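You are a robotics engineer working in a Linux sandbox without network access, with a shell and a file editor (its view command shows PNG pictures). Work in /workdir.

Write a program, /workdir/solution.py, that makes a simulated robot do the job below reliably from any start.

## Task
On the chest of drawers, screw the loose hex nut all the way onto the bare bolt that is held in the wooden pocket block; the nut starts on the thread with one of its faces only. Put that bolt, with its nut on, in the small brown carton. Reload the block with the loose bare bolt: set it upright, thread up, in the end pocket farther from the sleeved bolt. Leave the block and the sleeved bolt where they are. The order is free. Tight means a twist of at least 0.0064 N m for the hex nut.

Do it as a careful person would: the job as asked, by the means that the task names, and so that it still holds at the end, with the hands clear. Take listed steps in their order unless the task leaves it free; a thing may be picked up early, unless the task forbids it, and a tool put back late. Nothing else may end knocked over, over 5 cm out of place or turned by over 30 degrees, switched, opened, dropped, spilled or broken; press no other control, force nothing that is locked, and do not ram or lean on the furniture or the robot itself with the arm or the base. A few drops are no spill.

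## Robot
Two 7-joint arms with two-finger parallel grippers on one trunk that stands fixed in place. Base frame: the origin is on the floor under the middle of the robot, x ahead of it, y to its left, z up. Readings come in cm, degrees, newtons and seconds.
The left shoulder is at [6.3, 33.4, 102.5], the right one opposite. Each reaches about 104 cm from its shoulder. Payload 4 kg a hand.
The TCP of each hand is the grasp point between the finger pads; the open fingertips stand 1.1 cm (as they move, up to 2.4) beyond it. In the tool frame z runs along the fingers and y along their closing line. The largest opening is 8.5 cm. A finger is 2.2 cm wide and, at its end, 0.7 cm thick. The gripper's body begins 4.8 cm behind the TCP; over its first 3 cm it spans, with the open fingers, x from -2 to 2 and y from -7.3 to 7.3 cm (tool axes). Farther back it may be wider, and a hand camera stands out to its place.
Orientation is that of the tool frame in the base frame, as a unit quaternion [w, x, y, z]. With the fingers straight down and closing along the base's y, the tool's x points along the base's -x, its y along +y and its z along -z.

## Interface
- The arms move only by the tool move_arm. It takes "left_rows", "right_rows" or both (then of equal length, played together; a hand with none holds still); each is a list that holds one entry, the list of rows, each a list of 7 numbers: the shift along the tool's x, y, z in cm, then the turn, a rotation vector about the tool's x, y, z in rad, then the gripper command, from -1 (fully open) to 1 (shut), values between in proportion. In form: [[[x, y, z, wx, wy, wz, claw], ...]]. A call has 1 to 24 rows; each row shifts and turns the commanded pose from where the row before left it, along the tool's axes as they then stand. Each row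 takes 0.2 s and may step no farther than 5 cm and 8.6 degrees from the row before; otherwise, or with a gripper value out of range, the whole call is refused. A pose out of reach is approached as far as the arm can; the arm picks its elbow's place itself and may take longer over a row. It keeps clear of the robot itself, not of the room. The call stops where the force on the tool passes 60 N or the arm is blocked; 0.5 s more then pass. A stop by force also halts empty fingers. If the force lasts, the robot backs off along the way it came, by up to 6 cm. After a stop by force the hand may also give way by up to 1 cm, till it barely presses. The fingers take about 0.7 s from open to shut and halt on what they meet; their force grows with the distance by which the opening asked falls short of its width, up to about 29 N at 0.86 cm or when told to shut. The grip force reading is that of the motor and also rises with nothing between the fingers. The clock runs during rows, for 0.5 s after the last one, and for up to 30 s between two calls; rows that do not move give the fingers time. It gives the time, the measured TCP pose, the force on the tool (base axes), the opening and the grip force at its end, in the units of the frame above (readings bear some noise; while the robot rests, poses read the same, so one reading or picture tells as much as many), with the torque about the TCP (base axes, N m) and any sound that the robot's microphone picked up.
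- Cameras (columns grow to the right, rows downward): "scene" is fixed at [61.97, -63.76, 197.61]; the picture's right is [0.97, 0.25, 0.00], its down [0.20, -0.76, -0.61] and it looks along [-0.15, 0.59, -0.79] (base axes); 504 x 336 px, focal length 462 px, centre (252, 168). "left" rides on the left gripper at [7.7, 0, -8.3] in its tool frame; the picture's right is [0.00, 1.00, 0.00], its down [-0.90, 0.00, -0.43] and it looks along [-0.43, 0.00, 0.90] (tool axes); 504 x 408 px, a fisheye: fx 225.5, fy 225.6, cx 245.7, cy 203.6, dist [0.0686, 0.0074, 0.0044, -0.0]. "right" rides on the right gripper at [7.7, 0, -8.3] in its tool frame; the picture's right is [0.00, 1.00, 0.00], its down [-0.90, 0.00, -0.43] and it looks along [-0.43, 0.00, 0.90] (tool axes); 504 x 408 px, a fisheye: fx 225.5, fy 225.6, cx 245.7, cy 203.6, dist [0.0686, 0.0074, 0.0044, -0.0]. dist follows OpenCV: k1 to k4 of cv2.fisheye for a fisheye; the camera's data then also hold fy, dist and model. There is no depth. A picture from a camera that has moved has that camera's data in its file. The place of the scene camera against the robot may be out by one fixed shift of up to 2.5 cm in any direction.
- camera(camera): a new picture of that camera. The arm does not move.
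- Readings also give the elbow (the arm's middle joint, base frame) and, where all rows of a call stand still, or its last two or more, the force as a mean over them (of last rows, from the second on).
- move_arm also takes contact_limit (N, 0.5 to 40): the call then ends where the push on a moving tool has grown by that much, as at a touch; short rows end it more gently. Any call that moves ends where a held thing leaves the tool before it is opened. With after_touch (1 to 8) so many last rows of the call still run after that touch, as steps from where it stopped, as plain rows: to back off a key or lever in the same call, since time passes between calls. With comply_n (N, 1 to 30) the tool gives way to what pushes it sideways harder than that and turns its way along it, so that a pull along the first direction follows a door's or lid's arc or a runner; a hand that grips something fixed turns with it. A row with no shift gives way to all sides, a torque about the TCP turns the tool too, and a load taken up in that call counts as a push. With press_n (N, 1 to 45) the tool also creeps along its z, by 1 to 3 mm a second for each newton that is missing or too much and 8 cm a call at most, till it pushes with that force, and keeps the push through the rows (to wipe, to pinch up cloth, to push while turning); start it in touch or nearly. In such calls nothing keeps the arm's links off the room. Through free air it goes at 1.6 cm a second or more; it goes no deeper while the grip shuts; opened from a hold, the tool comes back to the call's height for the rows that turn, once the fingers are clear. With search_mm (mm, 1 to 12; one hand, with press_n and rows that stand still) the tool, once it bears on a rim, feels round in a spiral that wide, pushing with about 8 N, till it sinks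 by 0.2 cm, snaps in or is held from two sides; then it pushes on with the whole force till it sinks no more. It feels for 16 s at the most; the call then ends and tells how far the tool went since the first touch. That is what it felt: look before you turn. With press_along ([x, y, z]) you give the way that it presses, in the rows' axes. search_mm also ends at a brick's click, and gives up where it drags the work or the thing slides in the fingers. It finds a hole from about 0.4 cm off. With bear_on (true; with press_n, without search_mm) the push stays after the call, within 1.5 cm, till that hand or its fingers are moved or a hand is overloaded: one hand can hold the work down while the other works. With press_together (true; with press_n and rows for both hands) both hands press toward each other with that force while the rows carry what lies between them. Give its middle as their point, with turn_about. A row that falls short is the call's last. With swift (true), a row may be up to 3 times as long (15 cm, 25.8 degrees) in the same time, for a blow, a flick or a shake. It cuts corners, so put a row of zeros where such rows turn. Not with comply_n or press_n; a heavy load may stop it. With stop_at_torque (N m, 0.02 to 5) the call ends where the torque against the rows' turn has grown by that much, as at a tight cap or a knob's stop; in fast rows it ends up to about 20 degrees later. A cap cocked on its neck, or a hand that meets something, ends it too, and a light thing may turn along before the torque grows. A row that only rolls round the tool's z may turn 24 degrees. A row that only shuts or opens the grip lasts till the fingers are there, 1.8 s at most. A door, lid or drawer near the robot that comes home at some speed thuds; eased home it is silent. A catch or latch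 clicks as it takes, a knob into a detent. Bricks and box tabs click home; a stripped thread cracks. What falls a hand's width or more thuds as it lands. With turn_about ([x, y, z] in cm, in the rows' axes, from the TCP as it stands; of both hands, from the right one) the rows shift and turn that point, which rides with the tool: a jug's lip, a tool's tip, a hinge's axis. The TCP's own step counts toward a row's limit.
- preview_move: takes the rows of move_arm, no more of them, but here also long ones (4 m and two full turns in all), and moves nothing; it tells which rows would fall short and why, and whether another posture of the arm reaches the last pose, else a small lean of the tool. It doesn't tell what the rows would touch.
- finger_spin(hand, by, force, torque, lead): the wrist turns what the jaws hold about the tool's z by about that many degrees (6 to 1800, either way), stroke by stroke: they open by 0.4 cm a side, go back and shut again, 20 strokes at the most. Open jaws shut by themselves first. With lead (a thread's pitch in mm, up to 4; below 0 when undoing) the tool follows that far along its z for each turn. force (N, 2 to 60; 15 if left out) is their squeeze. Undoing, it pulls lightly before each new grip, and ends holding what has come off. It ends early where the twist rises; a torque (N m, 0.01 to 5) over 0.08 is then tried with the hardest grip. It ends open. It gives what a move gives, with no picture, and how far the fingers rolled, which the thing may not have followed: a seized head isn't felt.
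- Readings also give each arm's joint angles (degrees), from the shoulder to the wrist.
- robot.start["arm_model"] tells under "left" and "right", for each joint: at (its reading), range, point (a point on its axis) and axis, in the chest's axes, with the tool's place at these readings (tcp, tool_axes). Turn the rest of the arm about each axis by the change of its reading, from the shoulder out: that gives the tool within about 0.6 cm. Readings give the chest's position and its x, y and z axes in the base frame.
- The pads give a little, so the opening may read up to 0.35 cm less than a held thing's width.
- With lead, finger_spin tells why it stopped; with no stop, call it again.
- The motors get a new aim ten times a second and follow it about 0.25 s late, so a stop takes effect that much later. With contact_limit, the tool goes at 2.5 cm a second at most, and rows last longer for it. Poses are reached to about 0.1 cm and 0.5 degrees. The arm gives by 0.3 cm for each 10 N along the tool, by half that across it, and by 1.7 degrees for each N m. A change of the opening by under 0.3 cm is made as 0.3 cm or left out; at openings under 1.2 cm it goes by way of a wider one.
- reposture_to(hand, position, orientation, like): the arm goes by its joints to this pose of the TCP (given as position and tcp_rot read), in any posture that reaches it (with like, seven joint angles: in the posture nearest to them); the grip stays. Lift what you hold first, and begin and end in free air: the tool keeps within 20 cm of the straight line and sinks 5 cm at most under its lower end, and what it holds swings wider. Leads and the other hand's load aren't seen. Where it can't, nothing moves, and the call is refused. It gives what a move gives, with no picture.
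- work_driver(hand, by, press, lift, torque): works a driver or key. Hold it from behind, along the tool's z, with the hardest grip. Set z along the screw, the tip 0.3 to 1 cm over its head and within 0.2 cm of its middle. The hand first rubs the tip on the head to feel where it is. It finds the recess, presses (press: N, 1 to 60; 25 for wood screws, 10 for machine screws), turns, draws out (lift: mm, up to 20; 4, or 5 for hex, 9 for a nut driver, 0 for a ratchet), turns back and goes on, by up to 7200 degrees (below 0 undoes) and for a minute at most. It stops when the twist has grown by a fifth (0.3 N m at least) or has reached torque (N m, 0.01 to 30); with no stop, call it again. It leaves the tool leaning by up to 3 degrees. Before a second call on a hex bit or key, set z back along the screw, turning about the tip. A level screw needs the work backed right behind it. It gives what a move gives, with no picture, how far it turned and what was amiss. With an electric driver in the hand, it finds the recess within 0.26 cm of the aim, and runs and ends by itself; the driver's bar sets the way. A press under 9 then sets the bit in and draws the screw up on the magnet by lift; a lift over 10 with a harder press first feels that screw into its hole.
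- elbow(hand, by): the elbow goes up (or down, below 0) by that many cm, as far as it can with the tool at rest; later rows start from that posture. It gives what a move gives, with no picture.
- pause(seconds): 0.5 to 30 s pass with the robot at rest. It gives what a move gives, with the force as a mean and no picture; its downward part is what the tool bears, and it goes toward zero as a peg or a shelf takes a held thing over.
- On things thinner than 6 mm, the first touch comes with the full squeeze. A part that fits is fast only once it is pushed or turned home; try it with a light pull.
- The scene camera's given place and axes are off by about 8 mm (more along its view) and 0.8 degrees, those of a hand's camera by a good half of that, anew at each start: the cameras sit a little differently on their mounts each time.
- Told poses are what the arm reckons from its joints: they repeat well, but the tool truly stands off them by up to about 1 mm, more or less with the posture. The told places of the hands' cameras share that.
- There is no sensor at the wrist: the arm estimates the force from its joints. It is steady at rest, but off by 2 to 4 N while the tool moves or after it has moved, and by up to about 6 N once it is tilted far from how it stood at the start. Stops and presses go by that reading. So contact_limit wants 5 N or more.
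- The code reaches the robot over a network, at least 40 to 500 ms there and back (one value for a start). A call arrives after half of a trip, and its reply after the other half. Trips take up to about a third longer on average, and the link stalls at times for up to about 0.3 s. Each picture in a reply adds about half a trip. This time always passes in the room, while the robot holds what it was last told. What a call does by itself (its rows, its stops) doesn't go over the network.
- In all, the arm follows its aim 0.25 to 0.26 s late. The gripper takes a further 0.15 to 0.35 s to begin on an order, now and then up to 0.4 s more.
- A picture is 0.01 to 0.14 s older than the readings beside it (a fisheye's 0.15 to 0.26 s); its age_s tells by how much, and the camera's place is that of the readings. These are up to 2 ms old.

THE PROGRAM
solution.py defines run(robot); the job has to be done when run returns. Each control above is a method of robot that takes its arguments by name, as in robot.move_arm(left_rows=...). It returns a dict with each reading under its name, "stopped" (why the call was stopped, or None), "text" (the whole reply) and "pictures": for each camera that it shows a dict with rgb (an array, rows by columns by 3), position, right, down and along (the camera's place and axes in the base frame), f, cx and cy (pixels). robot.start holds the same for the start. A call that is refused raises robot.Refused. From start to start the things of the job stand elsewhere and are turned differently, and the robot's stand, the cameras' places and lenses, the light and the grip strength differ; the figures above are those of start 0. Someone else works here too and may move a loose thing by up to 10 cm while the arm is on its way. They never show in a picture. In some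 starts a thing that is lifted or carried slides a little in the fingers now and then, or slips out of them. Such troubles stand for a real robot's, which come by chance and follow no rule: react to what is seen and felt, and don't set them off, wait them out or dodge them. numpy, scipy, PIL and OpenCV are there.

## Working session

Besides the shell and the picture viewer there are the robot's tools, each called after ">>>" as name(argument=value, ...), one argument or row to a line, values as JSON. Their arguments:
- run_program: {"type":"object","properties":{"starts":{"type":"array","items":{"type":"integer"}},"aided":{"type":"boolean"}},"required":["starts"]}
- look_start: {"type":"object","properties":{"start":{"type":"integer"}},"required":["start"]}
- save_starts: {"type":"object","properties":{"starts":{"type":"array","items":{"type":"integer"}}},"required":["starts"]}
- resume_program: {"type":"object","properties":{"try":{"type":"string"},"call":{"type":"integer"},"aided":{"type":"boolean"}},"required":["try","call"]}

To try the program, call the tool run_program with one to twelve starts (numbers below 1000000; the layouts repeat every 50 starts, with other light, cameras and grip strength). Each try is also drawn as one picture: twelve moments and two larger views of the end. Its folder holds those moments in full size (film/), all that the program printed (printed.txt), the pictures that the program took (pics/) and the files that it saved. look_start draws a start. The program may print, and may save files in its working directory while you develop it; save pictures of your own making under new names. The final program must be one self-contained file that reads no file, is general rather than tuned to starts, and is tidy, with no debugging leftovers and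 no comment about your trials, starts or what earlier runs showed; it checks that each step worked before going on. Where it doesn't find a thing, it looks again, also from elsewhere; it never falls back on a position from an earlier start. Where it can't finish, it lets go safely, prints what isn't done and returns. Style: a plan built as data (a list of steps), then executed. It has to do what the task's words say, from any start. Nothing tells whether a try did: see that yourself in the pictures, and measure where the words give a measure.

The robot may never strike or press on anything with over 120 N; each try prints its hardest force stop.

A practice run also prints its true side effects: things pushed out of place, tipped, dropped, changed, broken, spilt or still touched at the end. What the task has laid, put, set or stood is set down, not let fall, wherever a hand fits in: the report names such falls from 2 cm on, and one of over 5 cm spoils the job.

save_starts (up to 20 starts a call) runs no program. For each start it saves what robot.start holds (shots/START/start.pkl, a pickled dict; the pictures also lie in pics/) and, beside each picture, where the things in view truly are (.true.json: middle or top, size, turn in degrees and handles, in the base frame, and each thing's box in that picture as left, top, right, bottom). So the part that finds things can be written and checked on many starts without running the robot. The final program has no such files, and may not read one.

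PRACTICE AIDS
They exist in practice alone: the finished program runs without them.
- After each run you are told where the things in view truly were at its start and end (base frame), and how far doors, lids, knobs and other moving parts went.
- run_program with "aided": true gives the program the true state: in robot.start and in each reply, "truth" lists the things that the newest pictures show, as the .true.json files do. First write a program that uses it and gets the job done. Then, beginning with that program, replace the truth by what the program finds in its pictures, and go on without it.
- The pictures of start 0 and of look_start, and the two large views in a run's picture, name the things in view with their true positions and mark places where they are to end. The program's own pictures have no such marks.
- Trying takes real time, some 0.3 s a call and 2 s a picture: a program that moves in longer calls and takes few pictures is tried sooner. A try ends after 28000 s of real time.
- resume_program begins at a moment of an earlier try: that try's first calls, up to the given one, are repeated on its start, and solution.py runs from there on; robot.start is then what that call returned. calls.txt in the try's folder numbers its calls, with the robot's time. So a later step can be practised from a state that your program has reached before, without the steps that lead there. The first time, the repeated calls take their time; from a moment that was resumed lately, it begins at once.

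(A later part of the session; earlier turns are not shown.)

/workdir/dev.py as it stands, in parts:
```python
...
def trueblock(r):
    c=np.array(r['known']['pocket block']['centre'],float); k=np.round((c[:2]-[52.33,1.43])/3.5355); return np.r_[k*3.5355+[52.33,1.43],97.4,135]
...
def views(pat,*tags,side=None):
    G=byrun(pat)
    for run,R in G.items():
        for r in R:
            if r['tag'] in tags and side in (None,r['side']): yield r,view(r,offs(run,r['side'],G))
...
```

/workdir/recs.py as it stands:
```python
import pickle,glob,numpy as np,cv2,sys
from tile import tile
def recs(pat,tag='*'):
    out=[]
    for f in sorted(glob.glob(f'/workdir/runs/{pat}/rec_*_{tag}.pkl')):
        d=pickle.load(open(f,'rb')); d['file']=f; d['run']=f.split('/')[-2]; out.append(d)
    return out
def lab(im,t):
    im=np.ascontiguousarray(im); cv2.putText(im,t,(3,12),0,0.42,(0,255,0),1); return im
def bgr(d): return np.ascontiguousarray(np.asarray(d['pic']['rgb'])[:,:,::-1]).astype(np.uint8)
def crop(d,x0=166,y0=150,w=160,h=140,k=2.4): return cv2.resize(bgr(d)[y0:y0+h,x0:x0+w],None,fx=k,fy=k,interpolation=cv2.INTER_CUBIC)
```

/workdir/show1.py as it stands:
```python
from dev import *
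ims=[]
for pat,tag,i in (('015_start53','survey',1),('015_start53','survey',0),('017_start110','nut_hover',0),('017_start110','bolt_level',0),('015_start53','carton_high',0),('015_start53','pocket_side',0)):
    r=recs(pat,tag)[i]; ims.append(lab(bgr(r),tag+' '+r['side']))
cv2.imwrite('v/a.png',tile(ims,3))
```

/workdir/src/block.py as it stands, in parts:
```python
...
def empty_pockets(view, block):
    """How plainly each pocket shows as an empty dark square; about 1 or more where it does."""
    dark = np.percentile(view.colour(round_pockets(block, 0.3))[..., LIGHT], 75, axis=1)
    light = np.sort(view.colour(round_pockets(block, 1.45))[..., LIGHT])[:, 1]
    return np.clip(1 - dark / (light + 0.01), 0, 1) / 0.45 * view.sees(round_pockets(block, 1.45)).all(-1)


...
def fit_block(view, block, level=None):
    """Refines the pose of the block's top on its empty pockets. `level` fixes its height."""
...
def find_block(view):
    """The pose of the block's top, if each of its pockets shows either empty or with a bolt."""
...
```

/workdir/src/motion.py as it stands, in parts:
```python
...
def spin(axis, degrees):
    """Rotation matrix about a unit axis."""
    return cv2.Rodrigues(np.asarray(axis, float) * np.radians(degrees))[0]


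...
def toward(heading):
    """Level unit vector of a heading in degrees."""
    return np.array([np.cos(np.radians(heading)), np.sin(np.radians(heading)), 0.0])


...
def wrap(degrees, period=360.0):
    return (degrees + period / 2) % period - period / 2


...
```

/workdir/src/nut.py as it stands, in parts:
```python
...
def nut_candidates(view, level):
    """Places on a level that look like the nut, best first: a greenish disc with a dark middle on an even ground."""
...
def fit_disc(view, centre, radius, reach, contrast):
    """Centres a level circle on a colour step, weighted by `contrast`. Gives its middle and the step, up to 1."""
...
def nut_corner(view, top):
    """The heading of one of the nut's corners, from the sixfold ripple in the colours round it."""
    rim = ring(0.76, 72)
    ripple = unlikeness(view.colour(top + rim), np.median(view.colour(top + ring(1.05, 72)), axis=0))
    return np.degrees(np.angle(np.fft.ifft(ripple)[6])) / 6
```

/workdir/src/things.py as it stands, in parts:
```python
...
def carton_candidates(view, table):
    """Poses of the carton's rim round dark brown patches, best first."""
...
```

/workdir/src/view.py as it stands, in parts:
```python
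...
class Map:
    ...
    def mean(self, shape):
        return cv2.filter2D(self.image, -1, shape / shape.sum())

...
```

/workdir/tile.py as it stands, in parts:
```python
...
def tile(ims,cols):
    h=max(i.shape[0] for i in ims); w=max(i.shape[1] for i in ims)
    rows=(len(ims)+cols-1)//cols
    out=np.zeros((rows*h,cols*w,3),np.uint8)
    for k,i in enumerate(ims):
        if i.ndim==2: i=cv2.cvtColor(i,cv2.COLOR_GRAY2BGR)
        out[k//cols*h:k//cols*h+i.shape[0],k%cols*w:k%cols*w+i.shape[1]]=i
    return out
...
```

View /workdir/v/a.png

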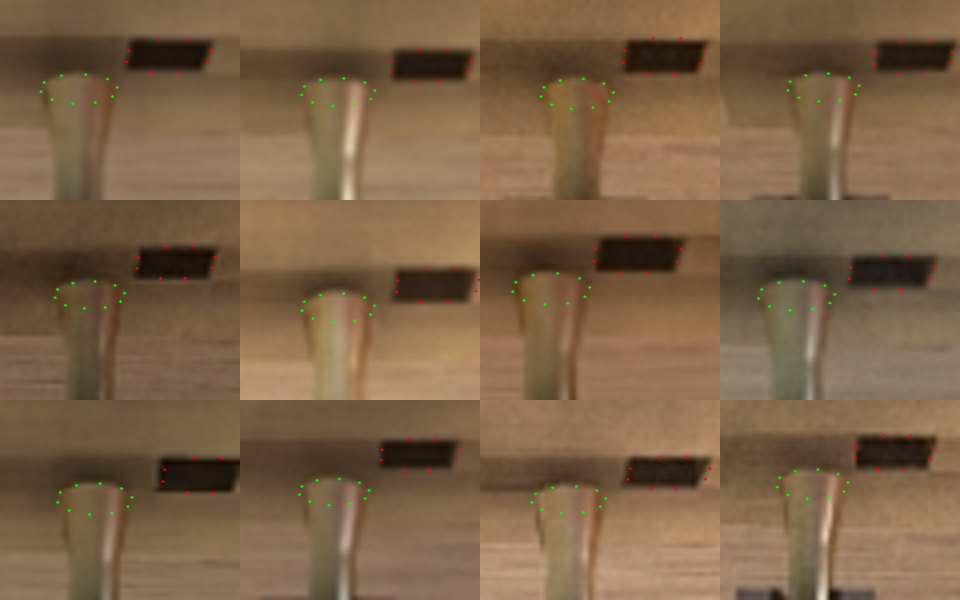

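```bash
cd /workdir; sed -i 's/015_start53/015_start57/g' show1.py; python show1.py; cut -c1-200 runs/015_start57/log.txt | tail -28
```

```text
   * B [68.3, -7.4, 108.4] 134.0 0 -> [70.1, 23.4, 109.0] -69.0 82
   * hex nut [68.3, -7.4, 111.8] -168.0 0 -> [66.8, 22.9, 109.5] 84.0 82
over carton t=109.3 real=125 err=[ 0.    0.05 -0.02] F=[ 0.7 -0.5 -2.5] gap=0.75 J=[-16  42 -69  62  58  80 132] [('B', [70.1, 23.4, 109.0], -69.0, 82), ('small carton', [70.1, 23.3, 97.5], 98.0, 0)] 
   * B [70.1, 23.4, 109.0] -69.0 82 -> [70.1, 23.3, 103.1] -68.0 82
   * hex nut [66.8, 22.9, 109.5] 84.0 82 -> [66.8, 22.8, 103.5] 83.0 82
in carton t=113.7 real=131 err=[ 0.05 -0.02  0.  ] F=[ 0.4 -0.3 -2.5] gap=0.75 J=[-20  48 -66  79  65  67 120] [('B', [70.1, 23.3, 103.1], -68.0, 82), ('small carton', [70.1, 23.3, 97.5], 98.0, 0)] 
left it t=116.7 real=134 err=[-0.02 -0.09  0.02] F=[ 0.6 -0.8 -3.2] gap=1.83 J=[-16  43 -70  61  59  82 132] [('B', [70.1, 23.3, 103.1], -68.0, 82), ('hex nut', [66.8, 22.8, 103.5], 83.0, 82), ('small
   * B [70.1, 23.3, 103.1] -68.0 82 -> [70.1, 23.4, 96.0] -82.0 89
   * hex nut [66.8, 22.8, 103.5] 83.0 82 -> [66.8, 23.0, 96.1] 95.0 89
gripped t=140.5 real=155 err=[0.06 0.02 0.03] F=[-1.4  0.9  1.2] gap=0.75 J=[ 15  26  23 114 -90  44 120] [('L', [62.5, -16.5, 95.5], -45.0, 92)] 
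   * L [62.5, -16.5, 95.5] -45.0 92 -> [62.4, -16.6, 105.5] -44.0 92
lifted t=142.2 real=158 err=[-0.09  0.04  0.09] F=[-1.3  0.6 -1.3] gap=0.75 J=[ 18  16  26 105 -69  46  94] [('L', [62.4, -16.6, 105.5], -44.0, 92)] 
rolled t=149.3 real=168 err=[ 0.02 -0.04 -0.1 ] F=[ 0.3 -0.1 -0.1] gap=0.75 J=[ 35  20  48 102 -64  54 -92] [('L', [62.4, -16.6, 105.5], -44.0, 92)] 
   * L [62.4, -16.6, 105.5] -44.0 92 -> [68.2, -7.5, 104.6] 90.0 1
   * L [68.2, -7.5, 104.6] 90.0 1 -> [69.3, -8.6, 101.1] 90.0 0
hold [1.51 0.   4.75] [ 1.58 -0.02  4.74]
   * L [69.3, -8.6, 101.1] 90.0 0 -> [68.1, -7.4, 101.0] 90.0 1
over t=158.1 real=182 err=[-0.03  0.01 -0.01] F=[-1.2  0.3 -0.1] gap=0.75 J=[  40   31   44   92  -70   49 -100] [('L', [68.1, -7.4, 101.0], 90.0, 1), ('pocket block', [59.4, 1.4, 96.2], 135.0, 0)] 
poke True dz=0.03 t=161.3 real=186 err=[0. 0. 0.] F=[-0.9  1.1 -0.6] gap=0.75 J=[ 39  31  43  93 -71  48 -98] [('L', [68.1, -7.4, 101.0], 90.0, 1), ('pocket block', [59.4, 1.4, 96.2], 135.0, 0)] ['sto
   * L [68.1, -7.4, 101.0] 90.0 1 -> [69.2, -7.3, 100.8] 90.0 25
dipped t=171.2 real=199 err=[ 0.03  0.02 -0.02] F=[-1.4 -0.7 -0.4] gap=0.75 J=[  27   46   43   56  -59   84 -131] [] 
   * L [69.2, -7.3, 100.8] 90.0 25 -> [69.8, -7.4, 100.5] 90.0 25
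pushed t=173.4 real=203 err=[-0.1  -0.03  0.08] F=[-3.5 -1.   0.1] gap=0.75 J=[  26   47   43   53  -59   86 -133] [('L', [69.8, -7.4, 100.5], 90.0, 25), ('pocket block', [59.4, 1.4, 96.2], 135.0, 0)]
   * L [69.8, -7.4, 100.5] 90.0 25 -> [68.5, -7.4, 100.4] 90.0 1
upright t=179.3 real=213 err=[-0.06 -0.03 -0.04] F=[-1.1  1.4  0.3] gap=0.75 J=[ 39  32  43  92 -70  48 -98] [('L', [68.5, -7.4, 100.4], 90.0, 1), ('pocket block', [59.5, 1.4, 96.2], 135.0, 0)] 
   * L [68.5, -7.4, 100.4] 90.0 1 -> [68.5, -7.4, 99.5] 90.0 1
leanpoke True dz=-1.13 t=183.7 real=220 err=[0. 0. 0.] F=[-0.7  1.9  1.6] gap=0.75 J=[ 38  32  42  93 -72  47 -97] [('L', [68.5, -7.4, 99.5], 90.0, 1), ('pocket block', [59.5, 1.4, 96.2], 135.0, 0)] [
done t=187.0 real=225 err=[0.01 0.01 0.03] F=[-1.   1.2 -1.1] gap=2.64 J=[  39   28   44   94  -67   50 -100] [('L', [68.5, -7.4, 99.4], 90.0, 0), ('pocket block', [59.5, 1.4, 96.2], 135.0, 0)] 
```

View /workdir/v/a.png

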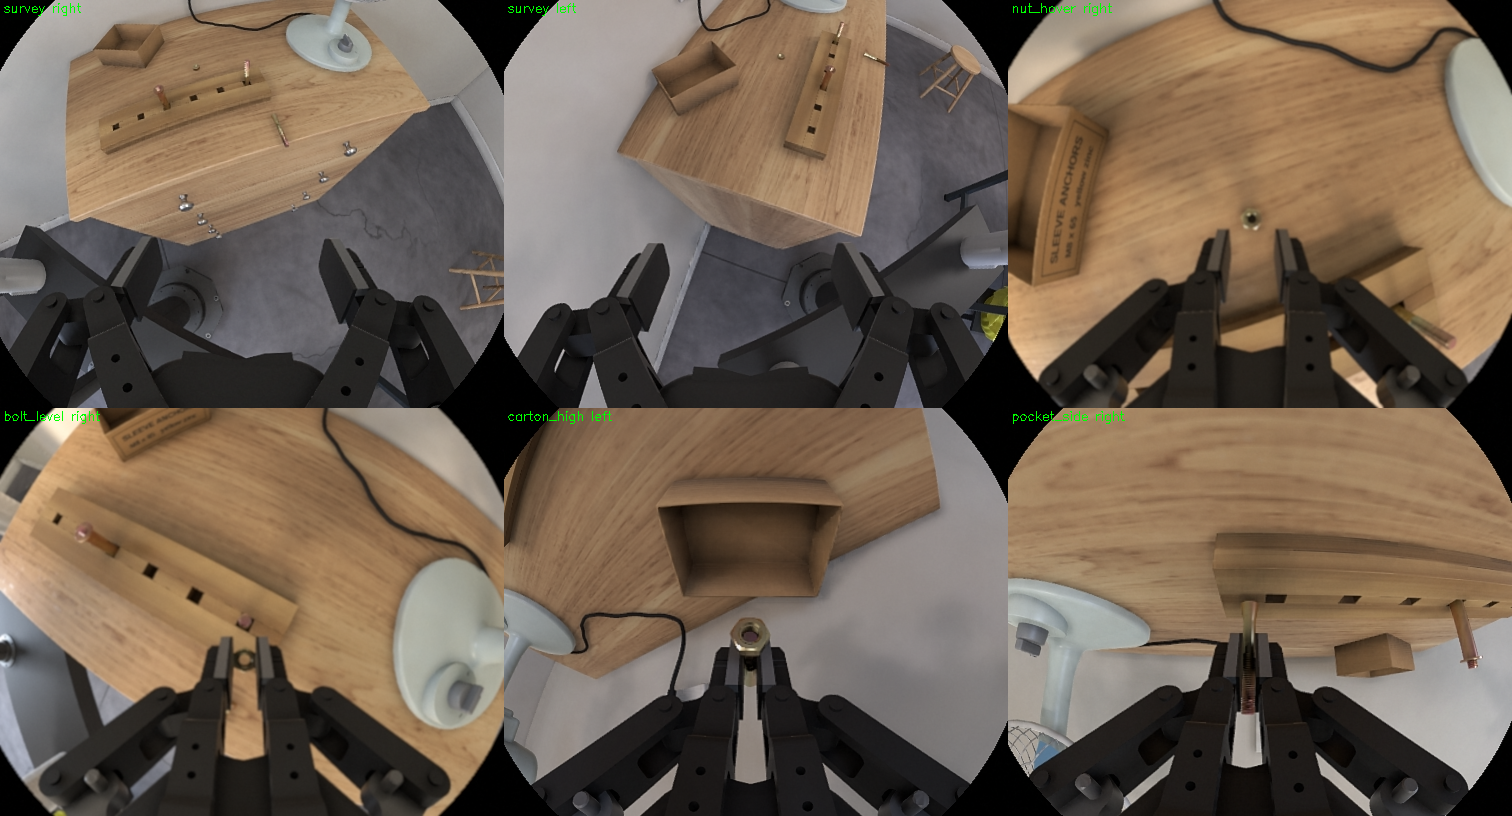

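```bash
cd /workdir; sed -n 27,36p runs/017_start110/solution.py; cat > t10.py <<'E'
from dev import *
from src.things import *
np.set_printoptions(precision=2,suppress=True,linewidth=200)
R=collections.defaultdict(list)
for r,v in views('01[3457]*','overview','nut_high','nut_hover','nut_low','survey','loose_high','bolt_back',side='right'):
    B=trueblock(r); n=B[:3]-5*toward(135)+10*toward(45); n[2]=95.65
    c=nut_candidates(v,95.)
    rank=[i for i,p in enumerate(c) if np.linalg.norm(p-n)<.8]
    R[r['tag']].append((rank[0] if rank else -1,len(c)))
for k,a in R.items(): print(k,collections.Counter(a))
C=collections.defaultdict(list)
for r,v in views('01[3457]*','nut_hover','nut_low','nut_high','overview'):
    B=trueblock(r); n=B[:3]-5*toward(135)+10*toward(45); n[2]=95.65
    p,s=fit_disc(v,n,.34,.8,[1/.25,0,0])
    p2,s2=fit_disc(v,n+3*toward(100),.34,.8,[1/.25,0,0])
    C[r['tag']].append([*(spin(UP,-45)@(p-n))[:2],s,s2,wrap(nut_corner(v,p)-45,60)])
for k,a in C.items(): a=np.array(a); print(k,len(a),a.mean(0),a.std(0),a.min(0),a.max(0))
for r,v in views('017*','overview'):
    c=r['known']['small carton']; print([(f[0][:2]-c['centre'][:2],round(f[1],2)) for f in carton_candidates(v,95.)], fit_block(v,trueblock(r))-trueblock(r))
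E
python t10.py
```

```text
    P=Pose(np.r_[B[:2],P.point[2]],P.heading,30,0,np.array([0,0,1.4]))
    for k in range(17):
        n=(10,14,18)[k%3] if k>3 else 10
        a.grip(2.6); a.go(P.but(heading=a.pose.heading),P,within=.06)
        if k in (0,5,9,12): rec.look(a,f'open{k}')
        a.grip(0); g=a.gap
        a.play([P]*3+P.way_to(P.but(heading=P.heading-120),3,7.5),press_n=n,press_along=down,stop_at_torque=.02)
        st=a.reply['stopped']; hd=heading_of(a.axes[:,2]); a.pose=a.pose.but(heading=hd)
        T={t['name']:t for t in robot.camera(camera='right')['truth'] if t['name']=='hex nut' or (t['name']=='cone bolt' and t['tilt']<45)}
        print(k,n,g,'STOP' if st else '    ',round(hd-P.heading),a.force[2],'rel',(T['hex nut']['yaw']-T['cone bolt']['yaw'])%360,T['hex nut']['centre'],T['cone bolt']['tilt'])
survey Counter({(-1, 0): 27, (-1, 1): 2})
nut_high Counter({(0, 1): 21})
nut_low Counter({(-1, 0): 21})
bolt_back Counter({(-1, 0): 21})
loose_high Counter({(-1, 0): 17})
overview Counter({(0, 1): 6})
nut_hover Counter({(0, 1): 23, (0, 2): 7})
nut_high 21 [-0.04  0.04  0.97  0.16  2.77] [0.07 0.09 0.02 0.03 2.66] [-0.18 -0.12  0.92  0.12 -1.23] [0.08 0.23 0.99 0.22 7.82]
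nut_low 21 [-0.01  0.02  0.91  0.56  1.13] [0.03 0.05 0.03 0.06 1.98] [-0.08 -0.09  0.84  0.29 -1.91] [0.04 0.11 0.96 0.61 6.66]
overview 6 [-0.04  0.08  0.95  0.17  1.83] [0.04 0.08 0.02 0.03 2.29] [-0.09 -0.01  0.93  0.14 -0.38] [0.02 0.23 0.98 0.22 6.72]
nut_hover 30 [-0.03  0.03  0.94  0.15  1.77] [0.05 0.06 0.02 0.03 2.21] [-0.19 -0.06  0.89  0.11 -6.23] [0.04 0.15 0.97 0.2  4.33]Traceback (most recent call last):
  File "/workdir/t10.py", line 19, in <module>
    c=r['known']['small carton']; print([(f[0][:2]-c['centre'][:2],round(f[1],2)) for f in carton_candidates(v,95.)], fit_block(v,trueblock(r))-trueblock(r))
                                                                                                                      ~~~~~~~~~~~~~~~~~~~~~~~~~^~~~~~~~~~~~~
TypeError: unsupported operand type(s) for -: 'NoneType' and 'float'
```

```bash
cd /workdir; grep -n overview runs/017_start110/solution.py; cat > t10.py <<'E'
from dev import *
from src.things import *
np.set_printoptions(precision=2,suppress=True,linewidth=200)
ims=[]
for r,v in views('017*','overview'):
    c=r['known']['small carton']; f=find_block(v); B=trueblock(r)
    print([(f[0][:2]-c['centre'][:2],round(f[1],2)) for f in carton_candidates(v,95.)], None if f is None else f-B, empty_pockets(v,B), (spin(UP,-135)@(v.tcp-B[:3])))
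    ims.append(lab(bgr(r),r['run']))
cv2.imwrite('v/a.png',tile(ims[:3],3))
E
python t10.py
```

```text
11:    a.go(Pose(blk+[0,0,14]+4*toward(45),45,30)); rec.look(a,'overview')
[(array([-0.3,  0.3]), 0.82), (array([0.2 , 0.28]), 0.78), (array([-1.19, -2.6 ]), 0.69)] None [0.   0.   1.85 0.79 0.   0.  ] [-0.01 -4.01 12.88]
[(array([-0.12,  0.11]), 0.76), (array([-0.12,  0.11]), 0.76), (array([ 0.44, -2.34]), 0.61)] None [0.   0.   1.86 0.77 0.   0.  ] [ 0.02 -4.16 12.9 ]
[(array([-0.05,  0.11]), 0.85), (array([-0.12,  0.14]), 0.85), (array([ 1.17, -2.88]), 0.64)] None [0.   0.   1.85 0.78 0.   0.  ] [-0.07 -4.04 12.74]
[(array([0.01, 0.22]), 0.79), (array([ 1.49, -1.05]), 0.58), (array([ -8.72, -22.08]), 0.54)] None [0.   0.   1.69 0.64 0.   0.  ] [ 0.1  -4.   12.78]
[(array([-0.05,  0.05]), 0.89), (array([ 0.05, -1.93]), 0.75), (array([ 1.76, -1.65]), 0.62)] None [0.   0.   1.83 0.77 0.   0.  ] [-0.08 -4.02 12.78]
[(array([-0.09,  0.19]), 0.85), (array([-0.1 ,  0.19]), 0.85), (array([-10.22, -18.24]), 0.47)] None [0.   0.   1.79 0.66 0.   0.  ] [-0.16 -4.03 12.79]
```

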